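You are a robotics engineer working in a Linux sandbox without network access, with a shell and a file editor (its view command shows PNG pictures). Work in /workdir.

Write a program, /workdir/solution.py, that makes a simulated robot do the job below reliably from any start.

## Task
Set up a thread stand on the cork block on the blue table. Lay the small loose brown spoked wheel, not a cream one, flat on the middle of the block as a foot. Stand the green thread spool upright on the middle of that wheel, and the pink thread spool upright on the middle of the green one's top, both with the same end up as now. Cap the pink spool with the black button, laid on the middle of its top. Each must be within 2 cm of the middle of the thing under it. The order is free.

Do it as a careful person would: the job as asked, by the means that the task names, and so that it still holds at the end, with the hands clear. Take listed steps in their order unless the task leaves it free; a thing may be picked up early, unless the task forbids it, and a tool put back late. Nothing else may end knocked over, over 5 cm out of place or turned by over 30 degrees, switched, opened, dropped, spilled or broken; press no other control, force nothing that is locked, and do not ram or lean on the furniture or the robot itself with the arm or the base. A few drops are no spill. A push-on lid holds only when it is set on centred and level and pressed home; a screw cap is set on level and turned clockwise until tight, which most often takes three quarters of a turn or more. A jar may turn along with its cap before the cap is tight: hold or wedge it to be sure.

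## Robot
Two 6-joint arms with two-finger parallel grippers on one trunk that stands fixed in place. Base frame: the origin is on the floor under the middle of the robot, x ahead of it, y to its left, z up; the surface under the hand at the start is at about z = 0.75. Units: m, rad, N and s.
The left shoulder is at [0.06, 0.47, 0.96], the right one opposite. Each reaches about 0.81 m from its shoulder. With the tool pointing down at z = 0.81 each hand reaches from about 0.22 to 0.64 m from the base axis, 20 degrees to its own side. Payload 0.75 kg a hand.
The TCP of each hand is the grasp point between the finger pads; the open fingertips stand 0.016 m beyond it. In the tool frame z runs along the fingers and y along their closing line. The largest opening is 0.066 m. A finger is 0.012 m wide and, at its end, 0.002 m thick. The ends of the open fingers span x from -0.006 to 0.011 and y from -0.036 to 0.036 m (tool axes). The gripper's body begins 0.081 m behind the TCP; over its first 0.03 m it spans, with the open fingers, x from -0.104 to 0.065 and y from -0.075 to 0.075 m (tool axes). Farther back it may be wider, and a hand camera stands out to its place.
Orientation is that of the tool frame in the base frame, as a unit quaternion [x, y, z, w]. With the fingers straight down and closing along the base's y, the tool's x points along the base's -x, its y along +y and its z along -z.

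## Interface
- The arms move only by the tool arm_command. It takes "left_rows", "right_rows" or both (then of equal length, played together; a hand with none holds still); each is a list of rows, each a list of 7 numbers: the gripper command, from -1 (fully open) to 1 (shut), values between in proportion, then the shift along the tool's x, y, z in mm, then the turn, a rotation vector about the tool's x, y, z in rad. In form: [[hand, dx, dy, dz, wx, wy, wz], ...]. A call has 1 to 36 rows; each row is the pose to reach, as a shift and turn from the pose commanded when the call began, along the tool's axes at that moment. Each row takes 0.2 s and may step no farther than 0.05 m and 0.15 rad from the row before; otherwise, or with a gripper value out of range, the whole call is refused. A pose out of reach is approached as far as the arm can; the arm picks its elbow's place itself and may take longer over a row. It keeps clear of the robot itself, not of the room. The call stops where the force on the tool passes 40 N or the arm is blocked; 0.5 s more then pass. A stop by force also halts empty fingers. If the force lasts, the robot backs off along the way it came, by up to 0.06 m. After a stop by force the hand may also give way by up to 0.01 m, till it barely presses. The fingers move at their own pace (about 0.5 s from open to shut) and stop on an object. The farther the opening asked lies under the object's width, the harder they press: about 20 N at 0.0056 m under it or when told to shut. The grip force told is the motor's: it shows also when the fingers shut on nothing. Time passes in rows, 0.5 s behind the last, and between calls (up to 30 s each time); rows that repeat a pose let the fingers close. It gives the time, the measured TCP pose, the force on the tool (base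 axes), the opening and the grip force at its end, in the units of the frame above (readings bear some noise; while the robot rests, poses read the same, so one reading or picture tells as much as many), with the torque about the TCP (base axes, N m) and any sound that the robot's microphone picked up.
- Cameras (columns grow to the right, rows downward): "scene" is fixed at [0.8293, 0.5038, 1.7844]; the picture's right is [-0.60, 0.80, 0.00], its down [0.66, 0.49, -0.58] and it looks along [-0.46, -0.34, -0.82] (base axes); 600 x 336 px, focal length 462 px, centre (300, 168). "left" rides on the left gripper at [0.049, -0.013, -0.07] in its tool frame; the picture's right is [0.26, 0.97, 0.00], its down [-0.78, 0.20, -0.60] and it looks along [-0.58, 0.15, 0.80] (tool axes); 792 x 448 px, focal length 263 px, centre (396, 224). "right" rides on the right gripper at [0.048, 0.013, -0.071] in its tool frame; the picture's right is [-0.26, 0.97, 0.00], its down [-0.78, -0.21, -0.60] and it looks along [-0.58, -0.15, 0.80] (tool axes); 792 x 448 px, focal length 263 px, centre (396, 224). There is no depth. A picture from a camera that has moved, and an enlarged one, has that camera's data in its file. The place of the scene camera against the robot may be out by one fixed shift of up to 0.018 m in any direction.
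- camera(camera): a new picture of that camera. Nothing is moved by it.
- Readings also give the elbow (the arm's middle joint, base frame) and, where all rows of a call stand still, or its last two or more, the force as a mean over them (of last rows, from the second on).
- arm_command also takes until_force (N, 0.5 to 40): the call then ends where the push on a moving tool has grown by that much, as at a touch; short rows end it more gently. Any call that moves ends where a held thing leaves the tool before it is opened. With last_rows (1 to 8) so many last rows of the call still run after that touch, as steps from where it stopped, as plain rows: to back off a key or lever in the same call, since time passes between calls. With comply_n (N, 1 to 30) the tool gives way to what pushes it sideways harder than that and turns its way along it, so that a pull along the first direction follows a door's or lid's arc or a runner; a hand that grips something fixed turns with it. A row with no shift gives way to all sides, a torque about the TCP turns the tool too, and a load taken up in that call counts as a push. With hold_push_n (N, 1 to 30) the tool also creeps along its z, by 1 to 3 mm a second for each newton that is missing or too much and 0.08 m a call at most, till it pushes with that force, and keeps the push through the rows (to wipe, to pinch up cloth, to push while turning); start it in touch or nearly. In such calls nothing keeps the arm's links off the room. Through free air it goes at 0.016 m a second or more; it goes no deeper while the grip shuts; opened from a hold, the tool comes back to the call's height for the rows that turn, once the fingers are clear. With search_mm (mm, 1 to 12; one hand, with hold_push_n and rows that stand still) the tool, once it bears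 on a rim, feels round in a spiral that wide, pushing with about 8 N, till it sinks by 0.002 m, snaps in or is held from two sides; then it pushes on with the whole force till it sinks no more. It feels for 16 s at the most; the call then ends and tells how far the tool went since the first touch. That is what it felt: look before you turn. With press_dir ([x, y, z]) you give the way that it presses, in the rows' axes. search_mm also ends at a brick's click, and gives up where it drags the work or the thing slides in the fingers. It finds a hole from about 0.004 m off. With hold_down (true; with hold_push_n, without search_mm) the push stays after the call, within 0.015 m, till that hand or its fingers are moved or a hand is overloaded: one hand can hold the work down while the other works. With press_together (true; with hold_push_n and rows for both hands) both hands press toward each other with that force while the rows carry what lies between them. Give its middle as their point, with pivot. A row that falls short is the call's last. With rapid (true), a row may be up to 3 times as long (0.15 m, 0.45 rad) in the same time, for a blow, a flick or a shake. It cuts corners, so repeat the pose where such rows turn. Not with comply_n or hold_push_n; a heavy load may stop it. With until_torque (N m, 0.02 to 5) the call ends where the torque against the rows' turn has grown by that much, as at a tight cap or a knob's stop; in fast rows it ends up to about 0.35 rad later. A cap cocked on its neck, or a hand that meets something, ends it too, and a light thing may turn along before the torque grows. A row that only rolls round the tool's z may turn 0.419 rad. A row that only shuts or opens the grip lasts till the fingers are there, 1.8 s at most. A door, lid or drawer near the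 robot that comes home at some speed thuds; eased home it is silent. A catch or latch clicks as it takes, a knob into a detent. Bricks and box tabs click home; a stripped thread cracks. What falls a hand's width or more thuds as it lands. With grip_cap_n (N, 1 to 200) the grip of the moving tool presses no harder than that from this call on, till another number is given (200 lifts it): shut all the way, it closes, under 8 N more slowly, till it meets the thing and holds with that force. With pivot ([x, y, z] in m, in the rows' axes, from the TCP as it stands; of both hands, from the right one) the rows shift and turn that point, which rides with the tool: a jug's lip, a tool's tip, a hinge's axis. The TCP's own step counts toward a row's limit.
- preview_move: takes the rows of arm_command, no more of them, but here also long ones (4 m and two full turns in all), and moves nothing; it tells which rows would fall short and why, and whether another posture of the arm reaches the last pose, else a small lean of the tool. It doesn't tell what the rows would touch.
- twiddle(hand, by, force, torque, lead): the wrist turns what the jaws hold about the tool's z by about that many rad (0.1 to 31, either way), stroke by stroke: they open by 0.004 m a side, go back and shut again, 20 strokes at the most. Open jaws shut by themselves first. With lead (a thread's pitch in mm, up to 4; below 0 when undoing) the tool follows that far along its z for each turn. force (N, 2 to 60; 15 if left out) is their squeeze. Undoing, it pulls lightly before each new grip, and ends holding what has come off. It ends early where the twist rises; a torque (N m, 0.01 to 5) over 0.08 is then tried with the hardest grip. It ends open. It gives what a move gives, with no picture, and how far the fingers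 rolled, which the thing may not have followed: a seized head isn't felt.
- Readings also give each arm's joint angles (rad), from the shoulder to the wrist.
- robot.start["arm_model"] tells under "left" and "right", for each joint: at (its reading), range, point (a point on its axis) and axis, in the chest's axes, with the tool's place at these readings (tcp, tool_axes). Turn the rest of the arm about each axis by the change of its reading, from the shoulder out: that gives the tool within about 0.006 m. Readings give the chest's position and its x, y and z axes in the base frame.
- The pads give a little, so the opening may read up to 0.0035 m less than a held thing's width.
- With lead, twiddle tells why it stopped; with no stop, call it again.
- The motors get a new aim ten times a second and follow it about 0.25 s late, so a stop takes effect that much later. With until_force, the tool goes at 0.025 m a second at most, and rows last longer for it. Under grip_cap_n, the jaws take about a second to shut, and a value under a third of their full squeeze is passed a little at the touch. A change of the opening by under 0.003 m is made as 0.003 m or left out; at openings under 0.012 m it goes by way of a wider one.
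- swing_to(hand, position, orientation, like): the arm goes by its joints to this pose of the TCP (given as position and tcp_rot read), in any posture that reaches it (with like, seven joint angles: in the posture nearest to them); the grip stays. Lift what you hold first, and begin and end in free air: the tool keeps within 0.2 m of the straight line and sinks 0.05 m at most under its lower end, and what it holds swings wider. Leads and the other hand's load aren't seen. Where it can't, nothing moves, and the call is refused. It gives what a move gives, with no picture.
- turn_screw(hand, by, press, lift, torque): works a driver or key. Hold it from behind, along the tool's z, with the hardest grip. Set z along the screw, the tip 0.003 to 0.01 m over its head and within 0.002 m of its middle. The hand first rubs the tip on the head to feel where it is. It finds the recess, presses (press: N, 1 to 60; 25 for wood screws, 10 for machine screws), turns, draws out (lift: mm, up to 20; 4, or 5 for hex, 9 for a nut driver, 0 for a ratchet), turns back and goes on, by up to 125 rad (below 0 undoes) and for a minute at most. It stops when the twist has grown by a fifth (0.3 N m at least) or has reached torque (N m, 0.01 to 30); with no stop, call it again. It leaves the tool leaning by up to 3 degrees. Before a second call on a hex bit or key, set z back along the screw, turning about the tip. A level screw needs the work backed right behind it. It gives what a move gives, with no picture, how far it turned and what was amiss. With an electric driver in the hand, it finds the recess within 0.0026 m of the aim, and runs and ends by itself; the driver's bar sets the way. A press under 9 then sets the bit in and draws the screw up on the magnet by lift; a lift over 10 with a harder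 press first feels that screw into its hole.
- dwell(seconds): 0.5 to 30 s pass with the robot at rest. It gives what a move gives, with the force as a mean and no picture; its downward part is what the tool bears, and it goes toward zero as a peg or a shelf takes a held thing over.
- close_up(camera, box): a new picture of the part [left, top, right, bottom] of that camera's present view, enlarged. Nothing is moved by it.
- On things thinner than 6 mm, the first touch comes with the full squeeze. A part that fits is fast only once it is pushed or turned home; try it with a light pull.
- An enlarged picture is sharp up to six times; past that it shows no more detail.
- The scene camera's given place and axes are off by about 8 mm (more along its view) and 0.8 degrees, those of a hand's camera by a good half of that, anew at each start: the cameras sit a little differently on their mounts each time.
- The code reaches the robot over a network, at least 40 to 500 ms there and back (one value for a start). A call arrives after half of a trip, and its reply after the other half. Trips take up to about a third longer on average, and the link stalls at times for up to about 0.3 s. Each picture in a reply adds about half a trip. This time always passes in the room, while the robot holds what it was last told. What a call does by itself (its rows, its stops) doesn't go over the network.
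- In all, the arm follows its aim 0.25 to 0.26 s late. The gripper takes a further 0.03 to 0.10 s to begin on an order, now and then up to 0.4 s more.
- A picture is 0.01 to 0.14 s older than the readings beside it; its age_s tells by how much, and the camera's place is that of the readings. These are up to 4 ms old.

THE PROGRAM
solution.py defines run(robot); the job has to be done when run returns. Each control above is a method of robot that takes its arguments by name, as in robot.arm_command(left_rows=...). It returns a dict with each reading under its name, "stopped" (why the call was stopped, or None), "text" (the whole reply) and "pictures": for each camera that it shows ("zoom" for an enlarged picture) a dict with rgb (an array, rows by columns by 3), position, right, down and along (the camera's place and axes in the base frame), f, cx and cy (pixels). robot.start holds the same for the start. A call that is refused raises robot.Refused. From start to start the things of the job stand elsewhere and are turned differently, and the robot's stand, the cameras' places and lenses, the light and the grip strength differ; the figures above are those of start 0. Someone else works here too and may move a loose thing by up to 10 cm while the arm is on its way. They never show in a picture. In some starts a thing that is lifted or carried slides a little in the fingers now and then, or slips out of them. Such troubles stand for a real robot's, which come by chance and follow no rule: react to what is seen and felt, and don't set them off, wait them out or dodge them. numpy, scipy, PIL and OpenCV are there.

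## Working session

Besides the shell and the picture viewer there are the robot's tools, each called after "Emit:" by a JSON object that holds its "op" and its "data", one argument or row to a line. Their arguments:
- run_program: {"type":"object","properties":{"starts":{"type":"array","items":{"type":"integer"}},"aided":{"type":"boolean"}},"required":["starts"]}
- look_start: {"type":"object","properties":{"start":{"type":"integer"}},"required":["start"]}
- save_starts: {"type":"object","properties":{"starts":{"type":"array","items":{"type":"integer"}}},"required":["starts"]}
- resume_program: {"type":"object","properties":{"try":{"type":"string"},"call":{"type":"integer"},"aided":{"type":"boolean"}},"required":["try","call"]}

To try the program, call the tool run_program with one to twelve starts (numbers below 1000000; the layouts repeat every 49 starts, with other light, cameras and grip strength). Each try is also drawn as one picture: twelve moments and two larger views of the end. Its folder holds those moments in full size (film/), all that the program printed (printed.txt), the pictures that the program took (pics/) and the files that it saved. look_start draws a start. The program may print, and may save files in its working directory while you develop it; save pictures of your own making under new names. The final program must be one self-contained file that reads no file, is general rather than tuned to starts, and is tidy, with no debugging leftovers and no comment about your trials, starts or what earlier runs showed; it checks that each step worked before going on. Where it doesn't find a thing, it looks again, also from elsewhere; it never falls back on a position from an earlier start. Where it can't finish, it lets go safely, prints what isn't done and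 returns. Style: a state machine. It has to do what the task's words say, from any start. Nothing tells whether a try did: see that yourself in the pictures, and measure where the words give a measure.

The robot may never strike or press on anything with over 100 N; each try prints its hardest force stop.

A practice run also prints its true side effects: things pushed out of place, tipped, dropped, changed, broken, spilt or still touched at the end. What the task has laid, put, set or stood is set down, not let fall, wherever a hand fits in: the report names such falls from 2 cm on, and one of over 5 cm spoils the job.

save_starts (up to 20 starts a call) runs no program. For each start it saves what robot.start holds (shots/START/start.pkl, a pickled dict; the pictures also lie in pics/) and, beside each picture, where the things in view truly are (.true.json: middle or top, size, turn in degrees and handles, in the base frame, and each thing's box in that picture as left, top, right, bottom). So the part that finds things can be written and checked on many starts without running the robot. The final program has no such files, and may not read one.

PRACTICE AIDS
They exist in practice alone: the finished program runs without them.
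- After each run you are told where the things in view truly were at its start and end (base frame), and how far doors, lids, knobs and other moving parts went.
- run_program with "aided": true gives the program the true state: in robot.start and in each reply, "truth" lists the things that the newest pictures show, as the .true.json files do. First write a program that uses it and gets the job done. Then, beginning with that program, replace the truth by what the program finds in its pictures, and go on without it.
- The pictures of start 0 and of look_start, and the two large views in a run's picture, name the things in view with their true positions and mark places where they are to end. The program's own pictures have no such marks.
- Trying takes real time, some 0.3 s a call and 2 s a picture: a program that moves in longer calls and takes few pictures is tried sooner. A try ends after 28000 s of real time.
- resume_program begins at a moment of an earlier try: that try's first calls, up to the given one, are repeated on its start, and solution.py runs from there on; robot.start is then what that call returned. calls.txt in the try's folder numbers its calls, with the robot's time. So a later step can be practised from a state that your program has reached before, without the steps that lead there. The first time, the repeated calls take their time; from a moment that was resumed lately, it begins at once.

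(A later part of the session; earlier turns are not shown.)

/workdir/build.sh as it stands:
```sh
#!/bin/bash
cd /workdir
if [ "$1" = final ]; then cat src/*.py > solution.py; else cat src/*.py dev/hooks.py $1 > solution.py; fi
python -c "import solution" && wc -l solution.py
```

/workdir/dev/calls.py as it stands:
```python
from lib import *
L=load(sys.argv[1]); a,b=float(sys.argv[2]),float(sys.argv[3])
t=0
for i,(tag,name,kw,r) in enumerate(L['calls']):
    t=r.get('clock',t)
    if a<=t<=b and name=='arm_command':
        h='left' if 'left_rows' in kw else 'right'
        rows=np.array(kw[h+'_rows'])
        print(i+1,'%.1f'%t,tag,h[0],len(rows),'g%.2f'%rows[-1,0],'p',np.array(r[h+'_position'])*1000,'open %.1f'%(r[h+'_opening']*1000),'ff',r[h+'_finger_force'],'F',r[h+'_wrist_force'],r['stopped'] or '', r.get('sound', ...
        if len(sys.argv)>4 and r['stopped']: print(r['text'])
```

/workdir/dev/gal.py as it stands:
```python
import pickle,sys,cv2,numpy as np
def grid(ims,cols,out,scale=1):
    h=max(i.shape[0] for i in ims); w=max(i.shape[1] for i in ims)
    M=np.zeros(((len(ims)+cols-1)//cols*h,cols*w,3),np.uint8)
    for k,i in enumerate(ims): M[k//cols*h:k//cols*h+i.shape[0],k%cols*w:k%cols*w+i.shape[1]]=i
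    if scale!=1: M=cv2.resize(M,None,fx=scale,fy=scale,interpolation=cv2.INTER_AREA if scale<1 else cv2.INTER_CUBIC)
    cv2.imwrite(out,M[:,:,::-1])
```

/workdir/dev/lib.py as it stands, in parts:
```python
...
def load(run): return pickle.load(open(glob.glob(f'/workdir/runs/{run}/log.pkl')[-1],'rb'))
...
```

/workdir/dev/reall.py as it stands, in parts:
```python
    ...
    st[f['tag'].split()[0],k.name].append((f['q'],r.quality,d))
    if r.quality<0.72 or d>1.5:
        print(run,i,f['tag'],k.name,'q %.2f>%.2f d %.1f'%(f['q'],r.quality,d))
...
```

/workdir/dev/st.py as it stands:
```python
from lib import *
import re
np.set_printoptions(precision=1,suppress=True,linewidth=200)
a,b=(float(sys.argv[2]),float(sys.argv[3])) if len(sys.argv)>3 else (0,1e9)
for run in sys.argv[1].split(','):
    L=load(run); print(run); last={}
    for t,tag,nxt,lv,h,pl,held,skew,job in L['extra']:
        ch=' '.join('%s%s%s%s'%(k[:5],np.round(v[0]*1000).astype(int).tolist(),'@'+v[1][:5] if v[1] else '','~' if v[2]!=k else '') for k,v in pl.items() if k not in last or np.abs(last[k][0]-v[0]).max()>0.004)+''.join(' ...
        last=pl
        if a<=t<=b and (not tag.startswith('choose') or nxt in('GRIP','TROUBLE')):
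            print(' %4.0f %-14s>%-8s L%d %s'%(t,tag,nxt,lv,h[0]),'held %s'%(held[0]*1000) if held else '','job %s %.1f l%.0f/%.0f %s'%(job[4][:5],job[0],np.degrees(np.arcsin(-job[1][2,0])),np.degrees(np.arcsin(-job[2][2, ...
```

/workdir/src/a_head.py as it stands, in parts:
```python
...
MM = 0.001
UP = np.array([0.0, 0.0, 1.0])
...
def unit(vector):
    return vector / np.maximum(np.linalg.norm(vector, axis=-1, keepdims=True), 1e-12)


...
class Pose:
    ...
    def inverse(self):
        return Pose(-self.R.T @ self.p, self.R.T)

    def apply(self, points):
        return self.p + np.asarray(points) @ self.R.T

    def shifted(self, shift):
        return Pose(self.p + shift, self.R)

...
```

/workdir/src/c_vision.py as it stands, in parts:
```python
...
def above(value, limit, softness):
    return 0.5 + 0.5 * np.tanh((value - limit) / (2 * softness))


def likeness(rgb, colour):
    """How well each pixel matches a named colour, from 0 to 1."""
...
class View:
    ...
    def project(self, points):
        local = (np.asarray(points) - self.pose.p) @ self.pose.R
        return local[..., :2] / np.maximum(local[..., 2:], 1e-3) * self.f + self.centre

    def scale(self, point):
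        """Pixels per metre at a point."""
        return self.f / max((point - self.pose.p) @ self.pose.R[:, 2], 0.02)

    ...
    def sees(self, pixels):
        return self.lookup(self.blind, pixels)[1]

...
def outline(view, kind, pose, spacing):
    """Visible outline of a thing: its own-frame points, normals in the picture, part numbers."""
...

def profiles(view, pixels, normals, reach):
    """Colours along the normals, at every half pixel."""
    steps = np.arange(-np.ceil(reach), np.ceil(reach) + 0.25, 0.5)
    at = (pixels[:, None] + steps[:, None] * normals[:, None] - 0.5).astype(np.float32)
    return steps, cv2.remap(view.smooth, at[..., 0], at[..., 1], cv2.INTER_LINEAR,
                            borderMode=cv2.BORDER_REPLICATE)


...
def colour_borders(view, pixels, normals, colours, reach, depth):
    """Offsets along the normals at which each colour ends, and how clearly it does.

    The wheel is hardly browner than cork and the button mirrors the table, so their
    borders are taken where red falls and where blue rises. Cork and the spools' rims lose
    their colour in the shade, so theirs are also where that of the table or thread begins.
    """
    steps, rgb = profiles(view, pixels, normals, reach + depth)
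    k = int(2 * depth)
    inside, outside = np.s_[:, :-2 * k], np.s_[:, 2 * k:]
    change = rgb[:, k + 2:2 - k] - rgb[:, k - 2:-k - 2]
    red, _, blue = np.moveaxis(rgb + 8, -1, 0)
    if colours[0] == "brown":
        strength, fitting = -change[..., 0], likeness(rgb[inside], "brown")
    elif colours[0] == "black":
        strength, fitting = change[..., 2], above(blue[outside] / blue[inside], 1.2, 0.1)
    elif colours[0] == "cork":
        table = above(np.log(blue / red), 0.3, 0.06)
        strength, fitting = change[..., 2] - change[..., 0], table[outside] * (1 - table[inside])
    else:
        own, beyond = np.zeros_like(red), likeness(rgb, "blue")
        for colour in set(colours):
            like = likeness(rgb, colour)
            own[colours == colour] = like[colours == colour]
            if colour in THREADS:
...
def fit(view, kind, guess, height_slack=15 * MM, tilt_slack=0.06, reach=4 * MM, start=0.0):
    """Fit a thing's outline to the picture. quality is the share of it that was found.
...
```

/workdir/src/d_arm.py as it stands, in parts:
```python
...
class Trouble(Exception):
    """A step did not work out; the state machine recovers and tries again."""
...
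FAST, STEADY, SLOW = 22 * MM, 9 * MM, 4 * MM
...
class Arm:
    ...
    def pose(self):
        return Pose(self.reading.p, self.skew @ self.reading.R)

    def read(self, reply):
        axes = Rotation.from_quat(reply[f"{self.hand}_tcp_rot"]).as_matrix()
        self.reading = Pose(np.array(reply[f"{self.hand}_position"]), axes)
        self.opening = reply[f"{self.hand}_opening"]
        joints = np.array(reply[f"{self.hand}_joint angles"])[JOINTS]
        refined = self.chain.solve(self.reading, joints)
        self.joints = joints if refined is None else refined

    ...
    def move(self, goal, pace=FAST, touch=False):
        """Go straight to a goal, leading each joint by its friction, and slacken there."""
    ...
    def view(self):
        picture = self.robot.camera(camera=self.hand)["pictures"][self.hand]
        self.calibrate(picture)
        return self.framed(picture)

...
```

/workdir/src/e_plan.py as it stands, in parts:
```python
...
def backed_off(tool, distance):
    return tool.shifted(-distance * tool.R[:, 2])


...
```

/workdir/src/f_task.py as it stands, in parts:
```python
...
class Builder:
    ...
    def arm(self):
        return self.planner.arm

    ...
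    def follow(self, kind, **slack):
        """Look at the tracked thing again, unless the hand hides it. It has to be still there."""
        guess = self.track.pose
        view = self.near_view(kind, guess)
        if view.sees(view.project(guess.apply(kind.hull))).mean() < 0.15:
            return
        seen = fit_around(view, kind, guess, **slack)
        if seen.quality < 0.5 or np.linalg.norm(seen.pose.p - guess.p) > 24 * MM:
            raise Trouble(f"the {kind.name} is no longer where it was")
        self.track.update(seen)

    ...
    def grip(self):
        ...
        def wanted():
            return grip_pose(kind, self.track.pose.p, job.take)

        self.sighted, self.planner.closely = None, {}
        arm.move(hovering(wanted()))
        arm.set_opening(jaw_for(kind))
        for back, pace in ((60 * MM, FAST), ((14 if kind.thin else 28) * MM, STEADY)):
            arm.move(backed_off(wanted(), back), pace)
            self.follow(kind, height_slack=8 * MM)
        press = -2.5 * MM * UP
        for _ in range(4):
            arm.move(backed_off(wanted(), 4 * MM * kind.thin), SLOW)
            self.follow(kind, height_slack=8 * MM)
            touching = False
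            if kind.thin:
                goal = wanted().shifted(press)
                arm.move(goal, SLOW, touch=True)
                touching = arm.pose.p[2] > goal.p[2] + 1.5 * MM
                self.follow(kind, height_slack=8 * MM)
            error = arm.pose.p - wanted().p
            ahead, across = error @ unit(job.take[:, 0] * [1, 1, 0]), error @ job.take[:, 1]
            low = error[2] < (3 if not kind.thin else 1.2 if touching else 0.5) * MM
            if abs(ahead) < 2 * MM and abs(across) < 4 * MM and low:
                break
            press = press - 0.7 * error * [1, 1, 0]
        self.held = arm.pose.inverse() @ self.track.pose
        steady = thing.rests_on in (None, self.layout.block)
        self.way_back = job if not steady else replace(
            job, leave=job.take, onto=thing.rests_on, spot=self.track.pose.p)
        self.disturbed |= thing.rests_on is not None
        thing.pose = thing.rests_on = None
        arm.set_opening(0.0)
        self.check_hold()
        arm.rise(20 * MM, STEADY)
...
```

View /workdir/view/m0.png

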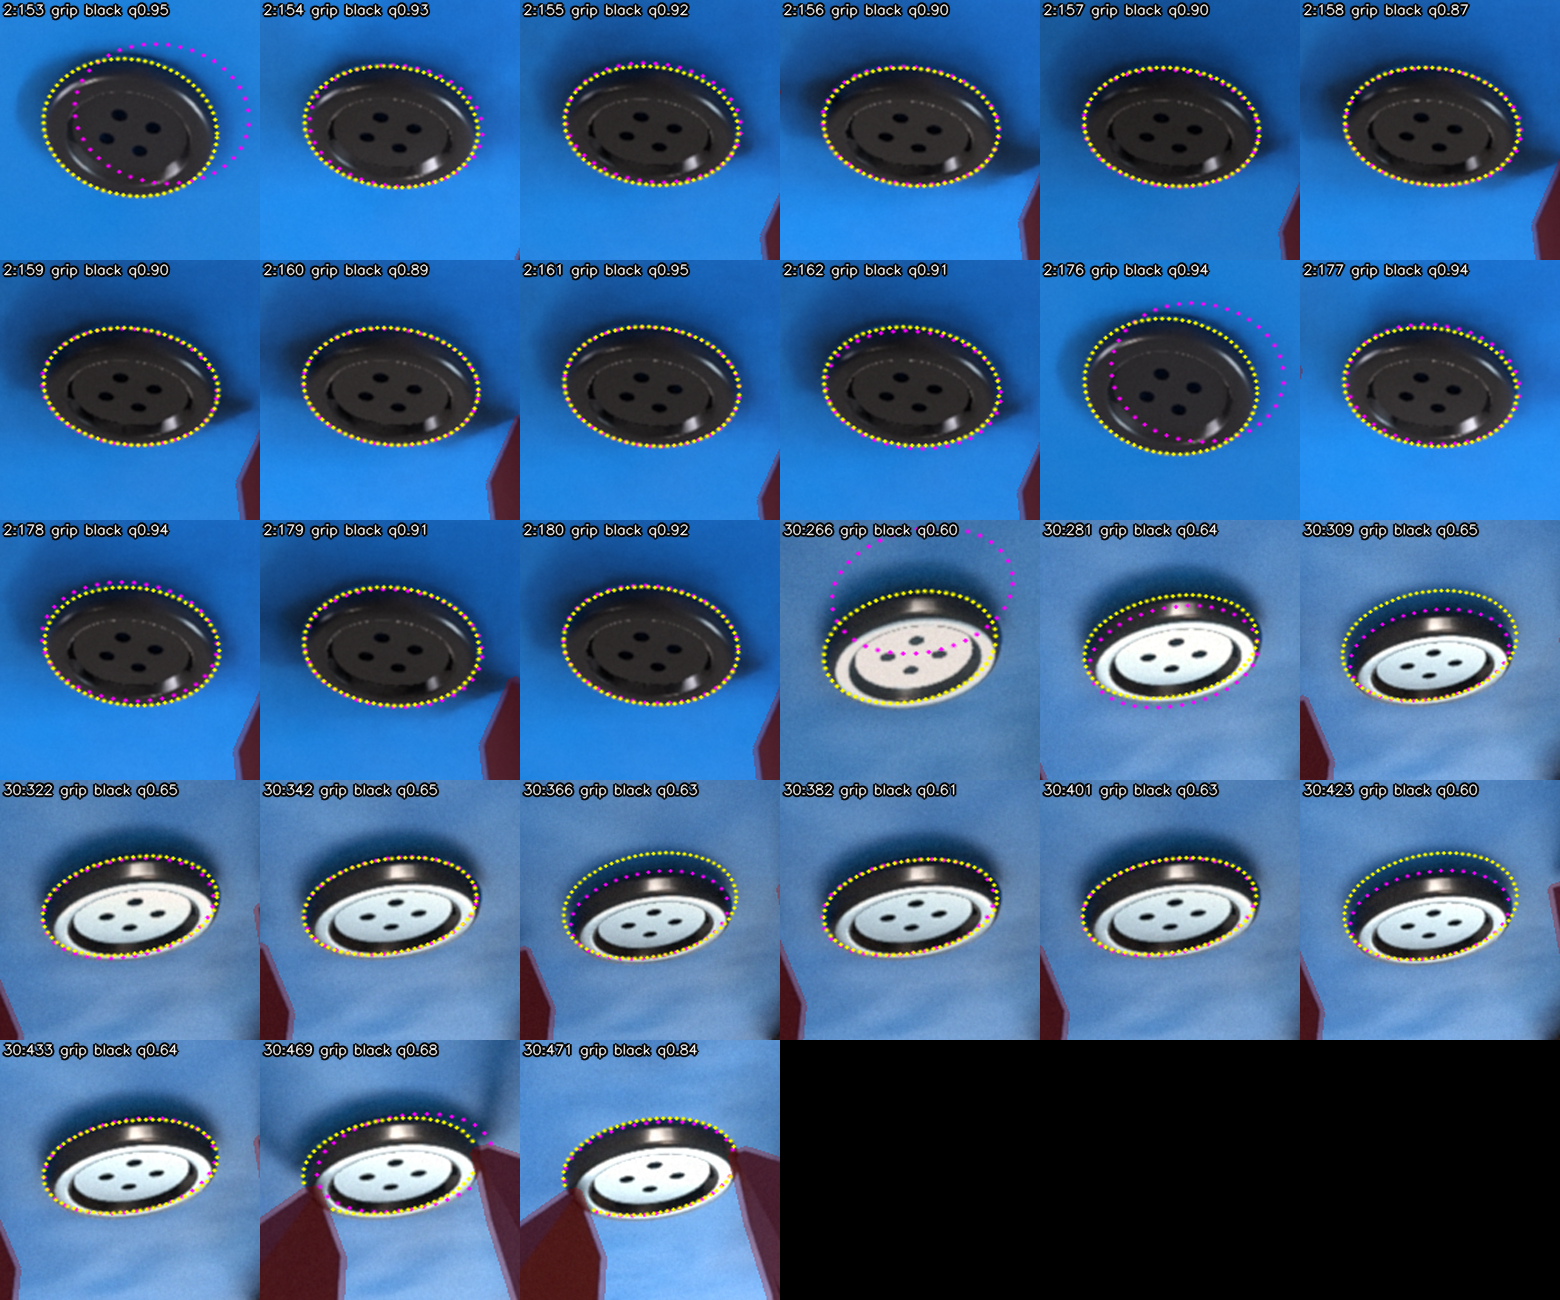

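```bash
cd /workdir/dev; python st.py 010_start30 0 100 | cut -c1-180; python calls.py 010_start30 62 92; python - <<'E'
from lib import *
L=load('010_start30')
for i,f in enumerate(L['fits'][:90]):
    if f['kind']=='cork block' and 'set_down' in f['tag'] or 'inspect brown' in f['tag']: print(i,f['tag'],f['kind'],'%.2f'%f['q'],f['pose'][0]*1000,np.degrees(f['pose'][1][:2,2]))
E
```

```text
010_start30
   16 prepare       >CHOOSE   L1 l   cork [469, 87, 750] brown[318, -106, 750] green[279, 78, 750] pink [442, -61, 750] black[524, 5, 750]
   29 inspect brown >CHOOSE   L1 l   cork [459, 100, 750] brown[307, -92, 750] green[268, 91, 750] pink [431, -48, 750] black[513, 19, 750]
   34 sight brown   >CHOOSE   L1 l   brown[312, -93, 750]
   34 choose brown  >GRIP     L1 l  job brown 3.5 l21/21  
   60 grip brown    >CARRY    L1 l held [ 8.4  0.1 17.7]   -brown
   67 carry brown   >SET_DOWN L1 l held [ 8.2  0.2 18. ]  
   80 set_down brown>RELEASE  L1 l held [ 8.3  0.2 18.1]  
   85 release brown >CHOOSE   L2 l   brown[458, 98, 780]@cork 
   90 inspect brown >CHOOSE   L2 l   cork [462, 95, 750]
   96 sight green   >CHOOSE   L2 l   green[280, 77, 750]
   96 choose green  >GRIP     L2 l  job green 0.0 l8/8  
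36 62.1 carry brown l 8 g1.00 p [312.9 -95.4 821.7] open 29.5 ff 30.1 F [-4.0, 7.5, -2.5]  
37 67.0 carry brown l 21 g1.00 p [470.8  86.9 827.2] open 29.5 ff 29.8 F [9.2, -8.3, -2.6]  
40 69.9 set_down brown l 9 g1.00 p [459.1  95.1 816.9] open 29.5 ff 29.7 F [5.9, -4.9, -3.6]  
43 73.5 set_down brown l 9 g1.00 p [457.3  96.8 805.9] open 29.5 ff 30.1 F [8.8, -9.9, -1.0]  
46 76.7 set_down brown l 7 g1.00 p [458.2  97.7 802.9] open 29.5 ff 29.8 F [1.9, -0.8, -3.1]  
49 80.5 set_down brown l 7 g1.00 p [458.4  97.6 797.5] open 29.5 ff 30.0 F [1.1, -1.0, -1.0]  
50 82.1 release brown l 4 g-0.54 p [458.4  97.5 797.7] open 50.4 ff 0.1 F [2.1, -1.3, -0.6]  
51 85.2 release brown l 12 g-0.54 p [447.1 107.5 840.4] open 50.4 ff 0.1 F [1.6, -2.1, -3.4]  
52 88.1 inspect brown l 11 g-1.00 p [445.4 109.5 922.6] open 65.5 ff 0.1 F [-3.1, 4.6, -3.9]  
53 90.3 inspect brown l 8 g-1.00 p [420.  137.9 925.6] open 65.5 ff 0.1 F [-2.1, 3.1, -2.8]  
7 inspect brown cork block 0.98 [457.3  103.04 749.49] [ 0.57 -1.1 ]
19 set_down brown cork block 1.00 [457.81  98.13 747.84] [ 0.37 -0.26]
77 inspect brown cork block 0.96 [457.82  96.95 749.48] [ 2.58 -0.98]
78 inspect brown brown wheel 0.82 [461.84  95.64 771.9 ] [-0.11  0.12]
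79 inspect brown brown wheel 0.89 [459.06  97.81 777.56] [-0.81  0.56]
```

```bash
cd /workdir && python - <<'E'
p='src/c_vision.py'; s=open(p).read()
s=s.replace('''def profiles(''','''def in_sight(view, kind, pose):
    """Whether enough of a thing's outline shows for a fit."""
    return len(outline(view, kind, pose, 0.1 * kind.size * view.scale(pose.p))[0]) > 12


def profiles(''')
s=s.replace('''        strength, fitting = change[..., 2], above(blue[outside] / blue[inside], 1.2, 0.1)
''','''        table = likeness(rgb, "blue")
        gleam = table[outside] * (1 - table[inside])
        rise = above(blue[outside] / blue[inside], 1.2, 0.1) * (0.3 + 0.7 * table[outside])
        strength = np.maximum(change[..., 2], -change[..., 0] * gleam)
        fitting = np.maximum(rise, gleam)
''')
s=s.replace('''    The wheel is hardly browner than cork and the button mirrors the table, so their
    borders are taken where red falls and where blue rises. Cork and the spools' rims lose
    their colour in the shade, so theirs are also where that of the table or thread begins.
''','''    The wheel is hardly browner than cork and the button mirrors the table, so their
    borders are taken where red falls and where blue rises. Shade and gleam take a thing's
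    colour away, so a border is also where the colour of the table or of a thread begins.
''')
open(p,'w').write(s)
p='src/f_task.py'; s=open(p).read()
s=s.replace("if view.sees(view.project(guess.apply(kind.hull))).mean() < 0.15:","if not in_sight(view, kind, guess):")
old=s[s.index('        press = -2.5 * MM * UP'):s.index('        self.held = arm.pose.inverse() @ self.track.pose')]
new='''        press, ahead, across, high = -2.5 * MM * UP * kind.thin, 1.0, 1.0, 1.0
        for _ in range(6):
            if kind.thin and (abs(ahead) > 2 * MM or abs(across) > 4 * MM):
                arm.move(backed_off(wanted(), 4 * MM), SLOW)
                self.follow(kind, height_slack=8 * MM)
            goal = wanted().shifted(press)
            arm.move(goal, SLOW, touch=kind.thin)
            self.follow(kind, height_slack=8 * MM)
            error = arm.pose.p - wanted().p
            ahead, across = error @ unit(job.take[:, 0] * [1, 1, 0]), error @ job.take[:, 1]
            touching = arm.pose.p[2] > goal.p[2] + 1.5 * MM
            high = error[2] - (3 if not kind.thin else 1.2 if touching else 0.5) * MM
            if abs(ahead) < 2 * MM and abs(across) < 4 * MM and high < 0:
                break
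            if kind.thin:
                press = np.clip(press - error * [0.7, 0.7, high > 0], -7 * MM, 7 * MM)
        if abs(ahead) > 4 * MM or abs(across) > 6 * MM or high > 1.5 * MM:
            raise Trouble(f"the fingers do not get around the {kind.name}")
'''
s=s.replace(old,new)
open(p,'w').write(s)
E
cd dev; python reall.py 010_start23,010_start2,010_start9,010_start13,010_start19,010_start30,010_start39,009_start5,009_start8,009_start12 "black button" 70 | tail -40
```

```text
010_start23 202 grip black black button q 0.71>0.90 d 2.8
010_start23 223 grip black black button q 0.72>0.89 d 1.7
010_start23 241 grip black black button q 0.70>0.89 d 2.0
010_start23 243 grip black black button q 0.75>0.72 d 0.6
010_start2 168 inspect black black button q 0.45>0.40 d 12.4
010_start13 146 grip black black button q 0.70>0.85 d 3.5
010_start13 189 carry black black button q 0.75>0.64 d 2.5
010_start13 191 set_down black black button q 0.76>0.74 d 1.8
010_start13 193 set_down black black button q 0.84>0.58 d 0.1
010_start19 59 sight pink black button q 1.00>0.98 d 2.8
010_start19 88 grip black black button q 0.72>0.92 d 1.9
010_start19 92 grip black black button q 0.71>0.93 d 1.5
010_start19 96 grip black black button q 0.79>0.96 d 3.3
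010_start30 191 sight pink black button q 0.95>1.00 d 5.9
010_start30 266 grip black black button q 0.60>0.88 d 4.0
010_start30 281 grip black black button q 0.64>0.95 d 2.4
010_start30 309 grip black black button q 0.65>0.74 d 7.0
010_start30 366 grip black black button q 0.63>0.73 d 5.9
010_start30 382 grip black black button q 0.61>0.79 d 2.3
010_start30 401 grip black black button q 0.63>0.78 d 2.0
010_start30 423 grip black black button q 0.60>0.79 d 5.4
010_start30 480 set_down black black button q 0.71>0.71 d 0.3
010_start30 499 inspect black black button q 0.88>0.91 d 12.0
010_start30 500 inspect black black button q 0.72>0.96 d 4.5
009_start5 85 grip black black button q 0.00>0.00 d 0.0
009_start5 102 grip black black button q 0.96>0.91 d 1.6
009_start5 104 grip black black button q 0.93>0.90 d 1.5
009_start5 105 grip black black button q 0.95>0.87 d 1.6
009_start5 106 grip black black button q 0.92>0.91 d 1.9
009_start5 107 grip black black button q 0.98>0.91 d 1.6
009_start5 120 grip black black button q 0.94>0.89 d 2.0
009_start8 84 grip black black button q 0.78>0.94 d 3.1
009_start8 85 grip black black button q 0.79>0.94 d 2.3
009_start12 87 set_down black black button q 1.00>0.41 d 2.2
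('carry', 'black button') 12 old min 0.75 med 0.94 | new min 0.64 med 0.92 | d med 0.07 max 2.5
('find', 'black button') 1 old min 1.00 med 1.00 | new min 1.00 med 1.00 | d med 0.12 max 0.1
('grip', 'black button') 124 old min 0.00 med 0.89 | new min 0.00 med 0.92 | d med 0.44 max 7.0
('inspect', 'black button') 21 old min 0.45 med 0.99 | new min 0.40 med 0.99 | d med 0.47 max 12.4
('set_down', 'black button') 30 old min 0.71 med 0.91 | new min 0.41 med 0.91 | d med 0.12 max 2.2
('sight', 'black button') 30 old min 0.87 med 1.00 | new min 0.89 med 0.99 | d med 0.08 max 5.9
```

View /workdir/view/m0.png

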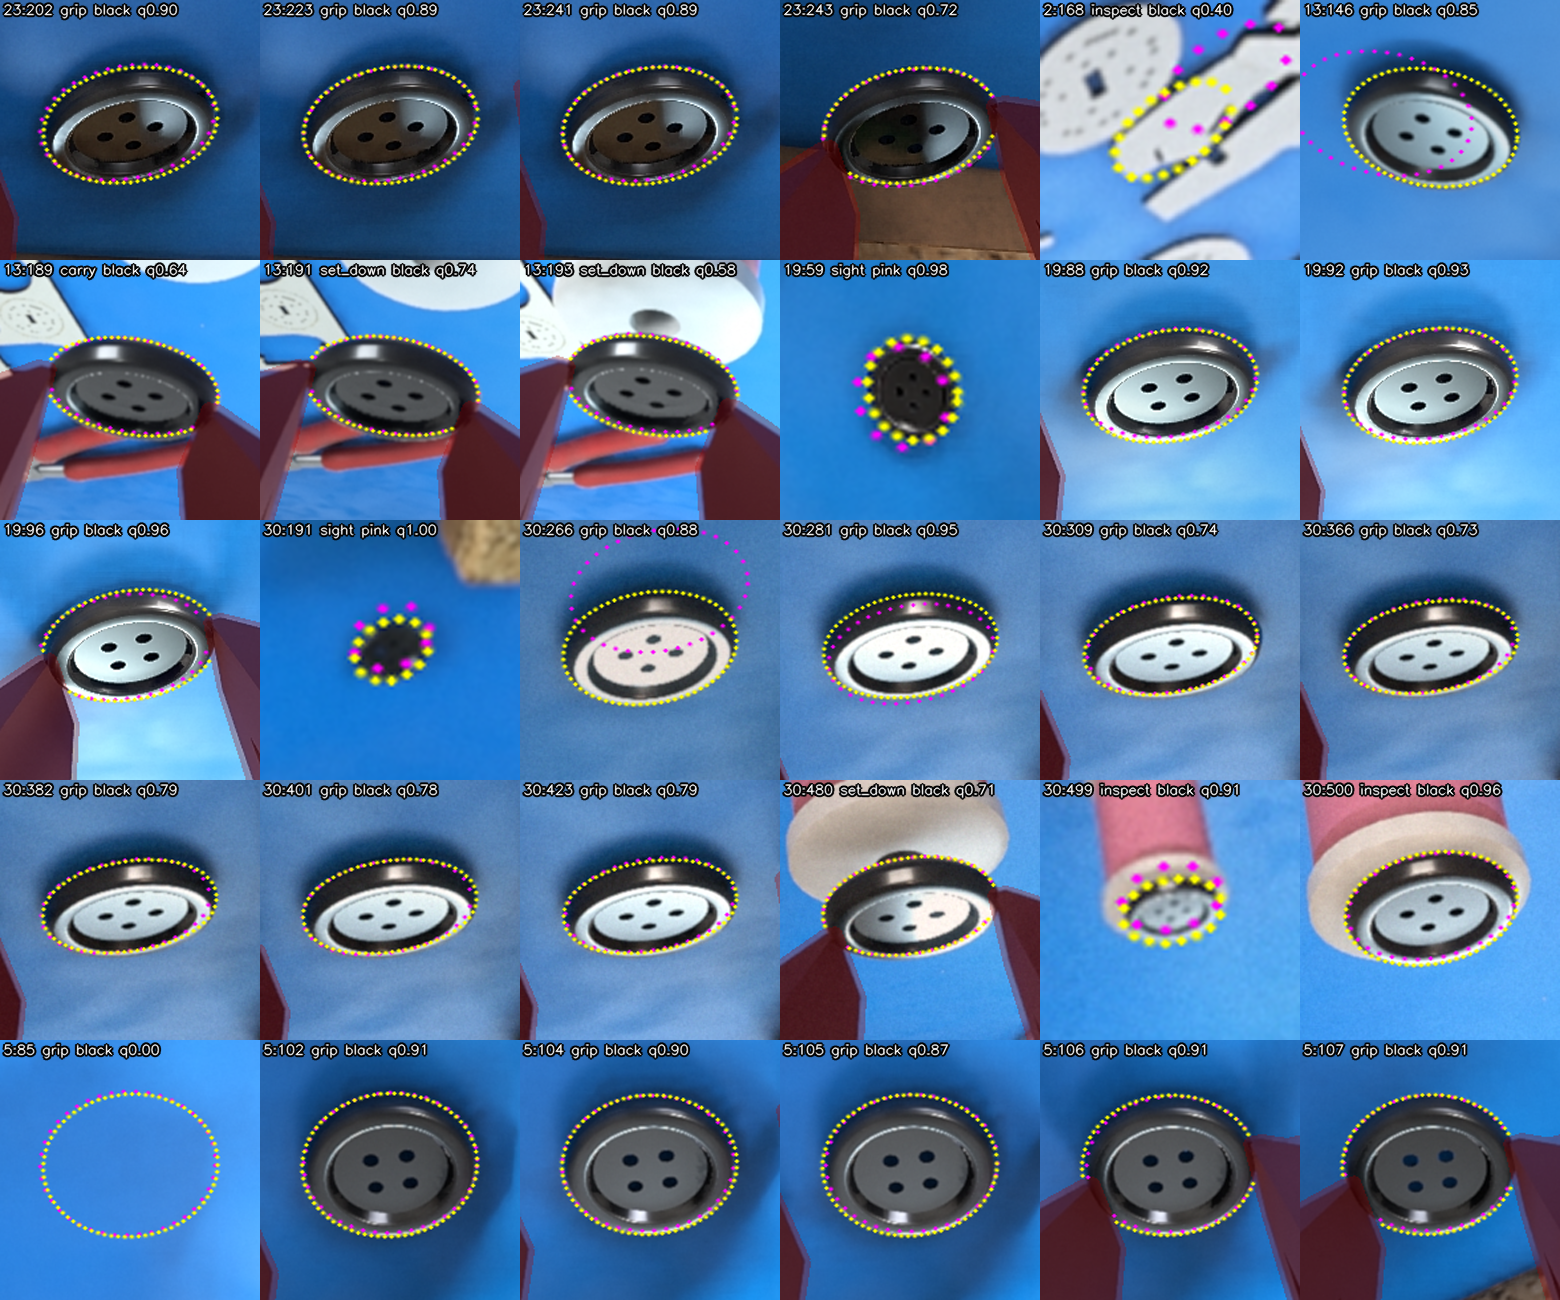

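```bash
cd /workdir && sed -i 's/(0.3 + 0.7 \* table\[outside\])/(0.5 + 0.5 * table[outside])/; s/fitting = np.maximum(rise, gleam)/fitting = np.maximum(rise, 0.8 * gleam)/' src/c_vision.py && cd dev && sed -e 's/if r.quality<0.72 or d>1.5:/if True:/' reall.py > reall2.py && python reall2.py 009_start12,010_start30,010_start23,010_start2,010_start9,010_start13,010_start19,010_start39,009_start5,009_start8 "(inspect|87 set_down).*black button" 70 | tail -3
```

```text
009_start8 95 inspect black black button q 0.95>0.95 d 0.0
('inspect', 'black button') 21 old min 0.45 med 0.99 | new min 0.47 med 0.99 | d med 0.25 max 11.6
('set_down', 'black button') 3 old min 0.13 med 0.96 | new min 0.27 med 0.95 | d med 0.13 max 12.6
```

View /workdir/view/m0.png

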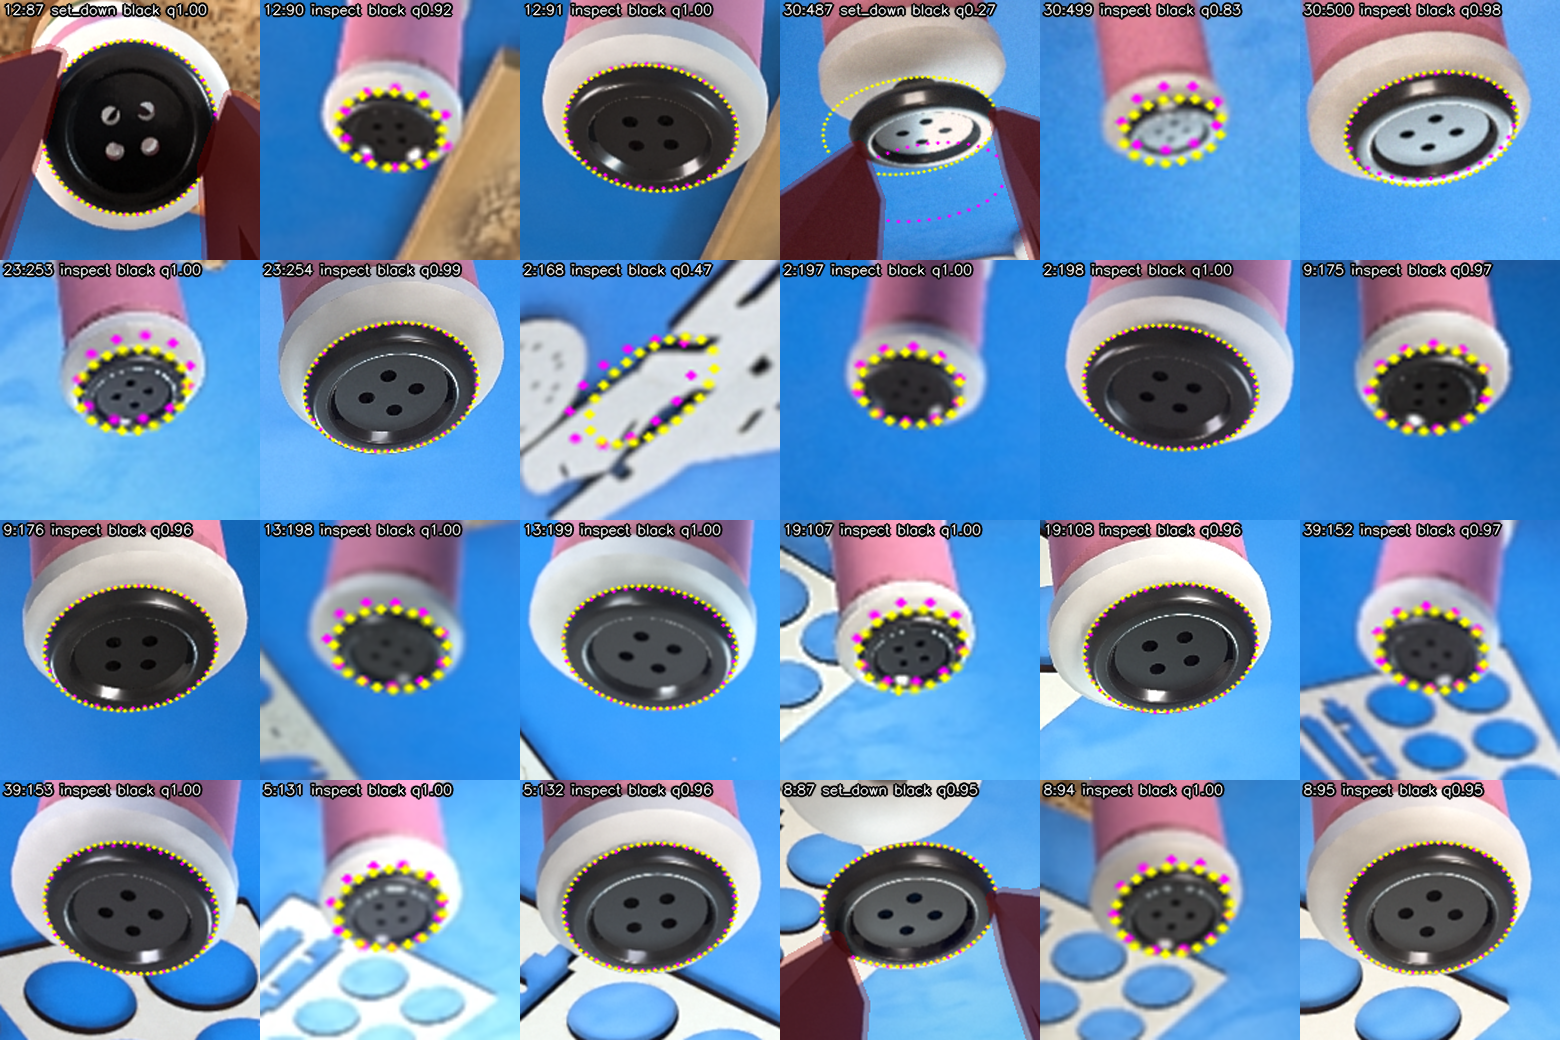

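```bash
cd /workdir && ./build.sh
```

```text
1719 solution.py
```

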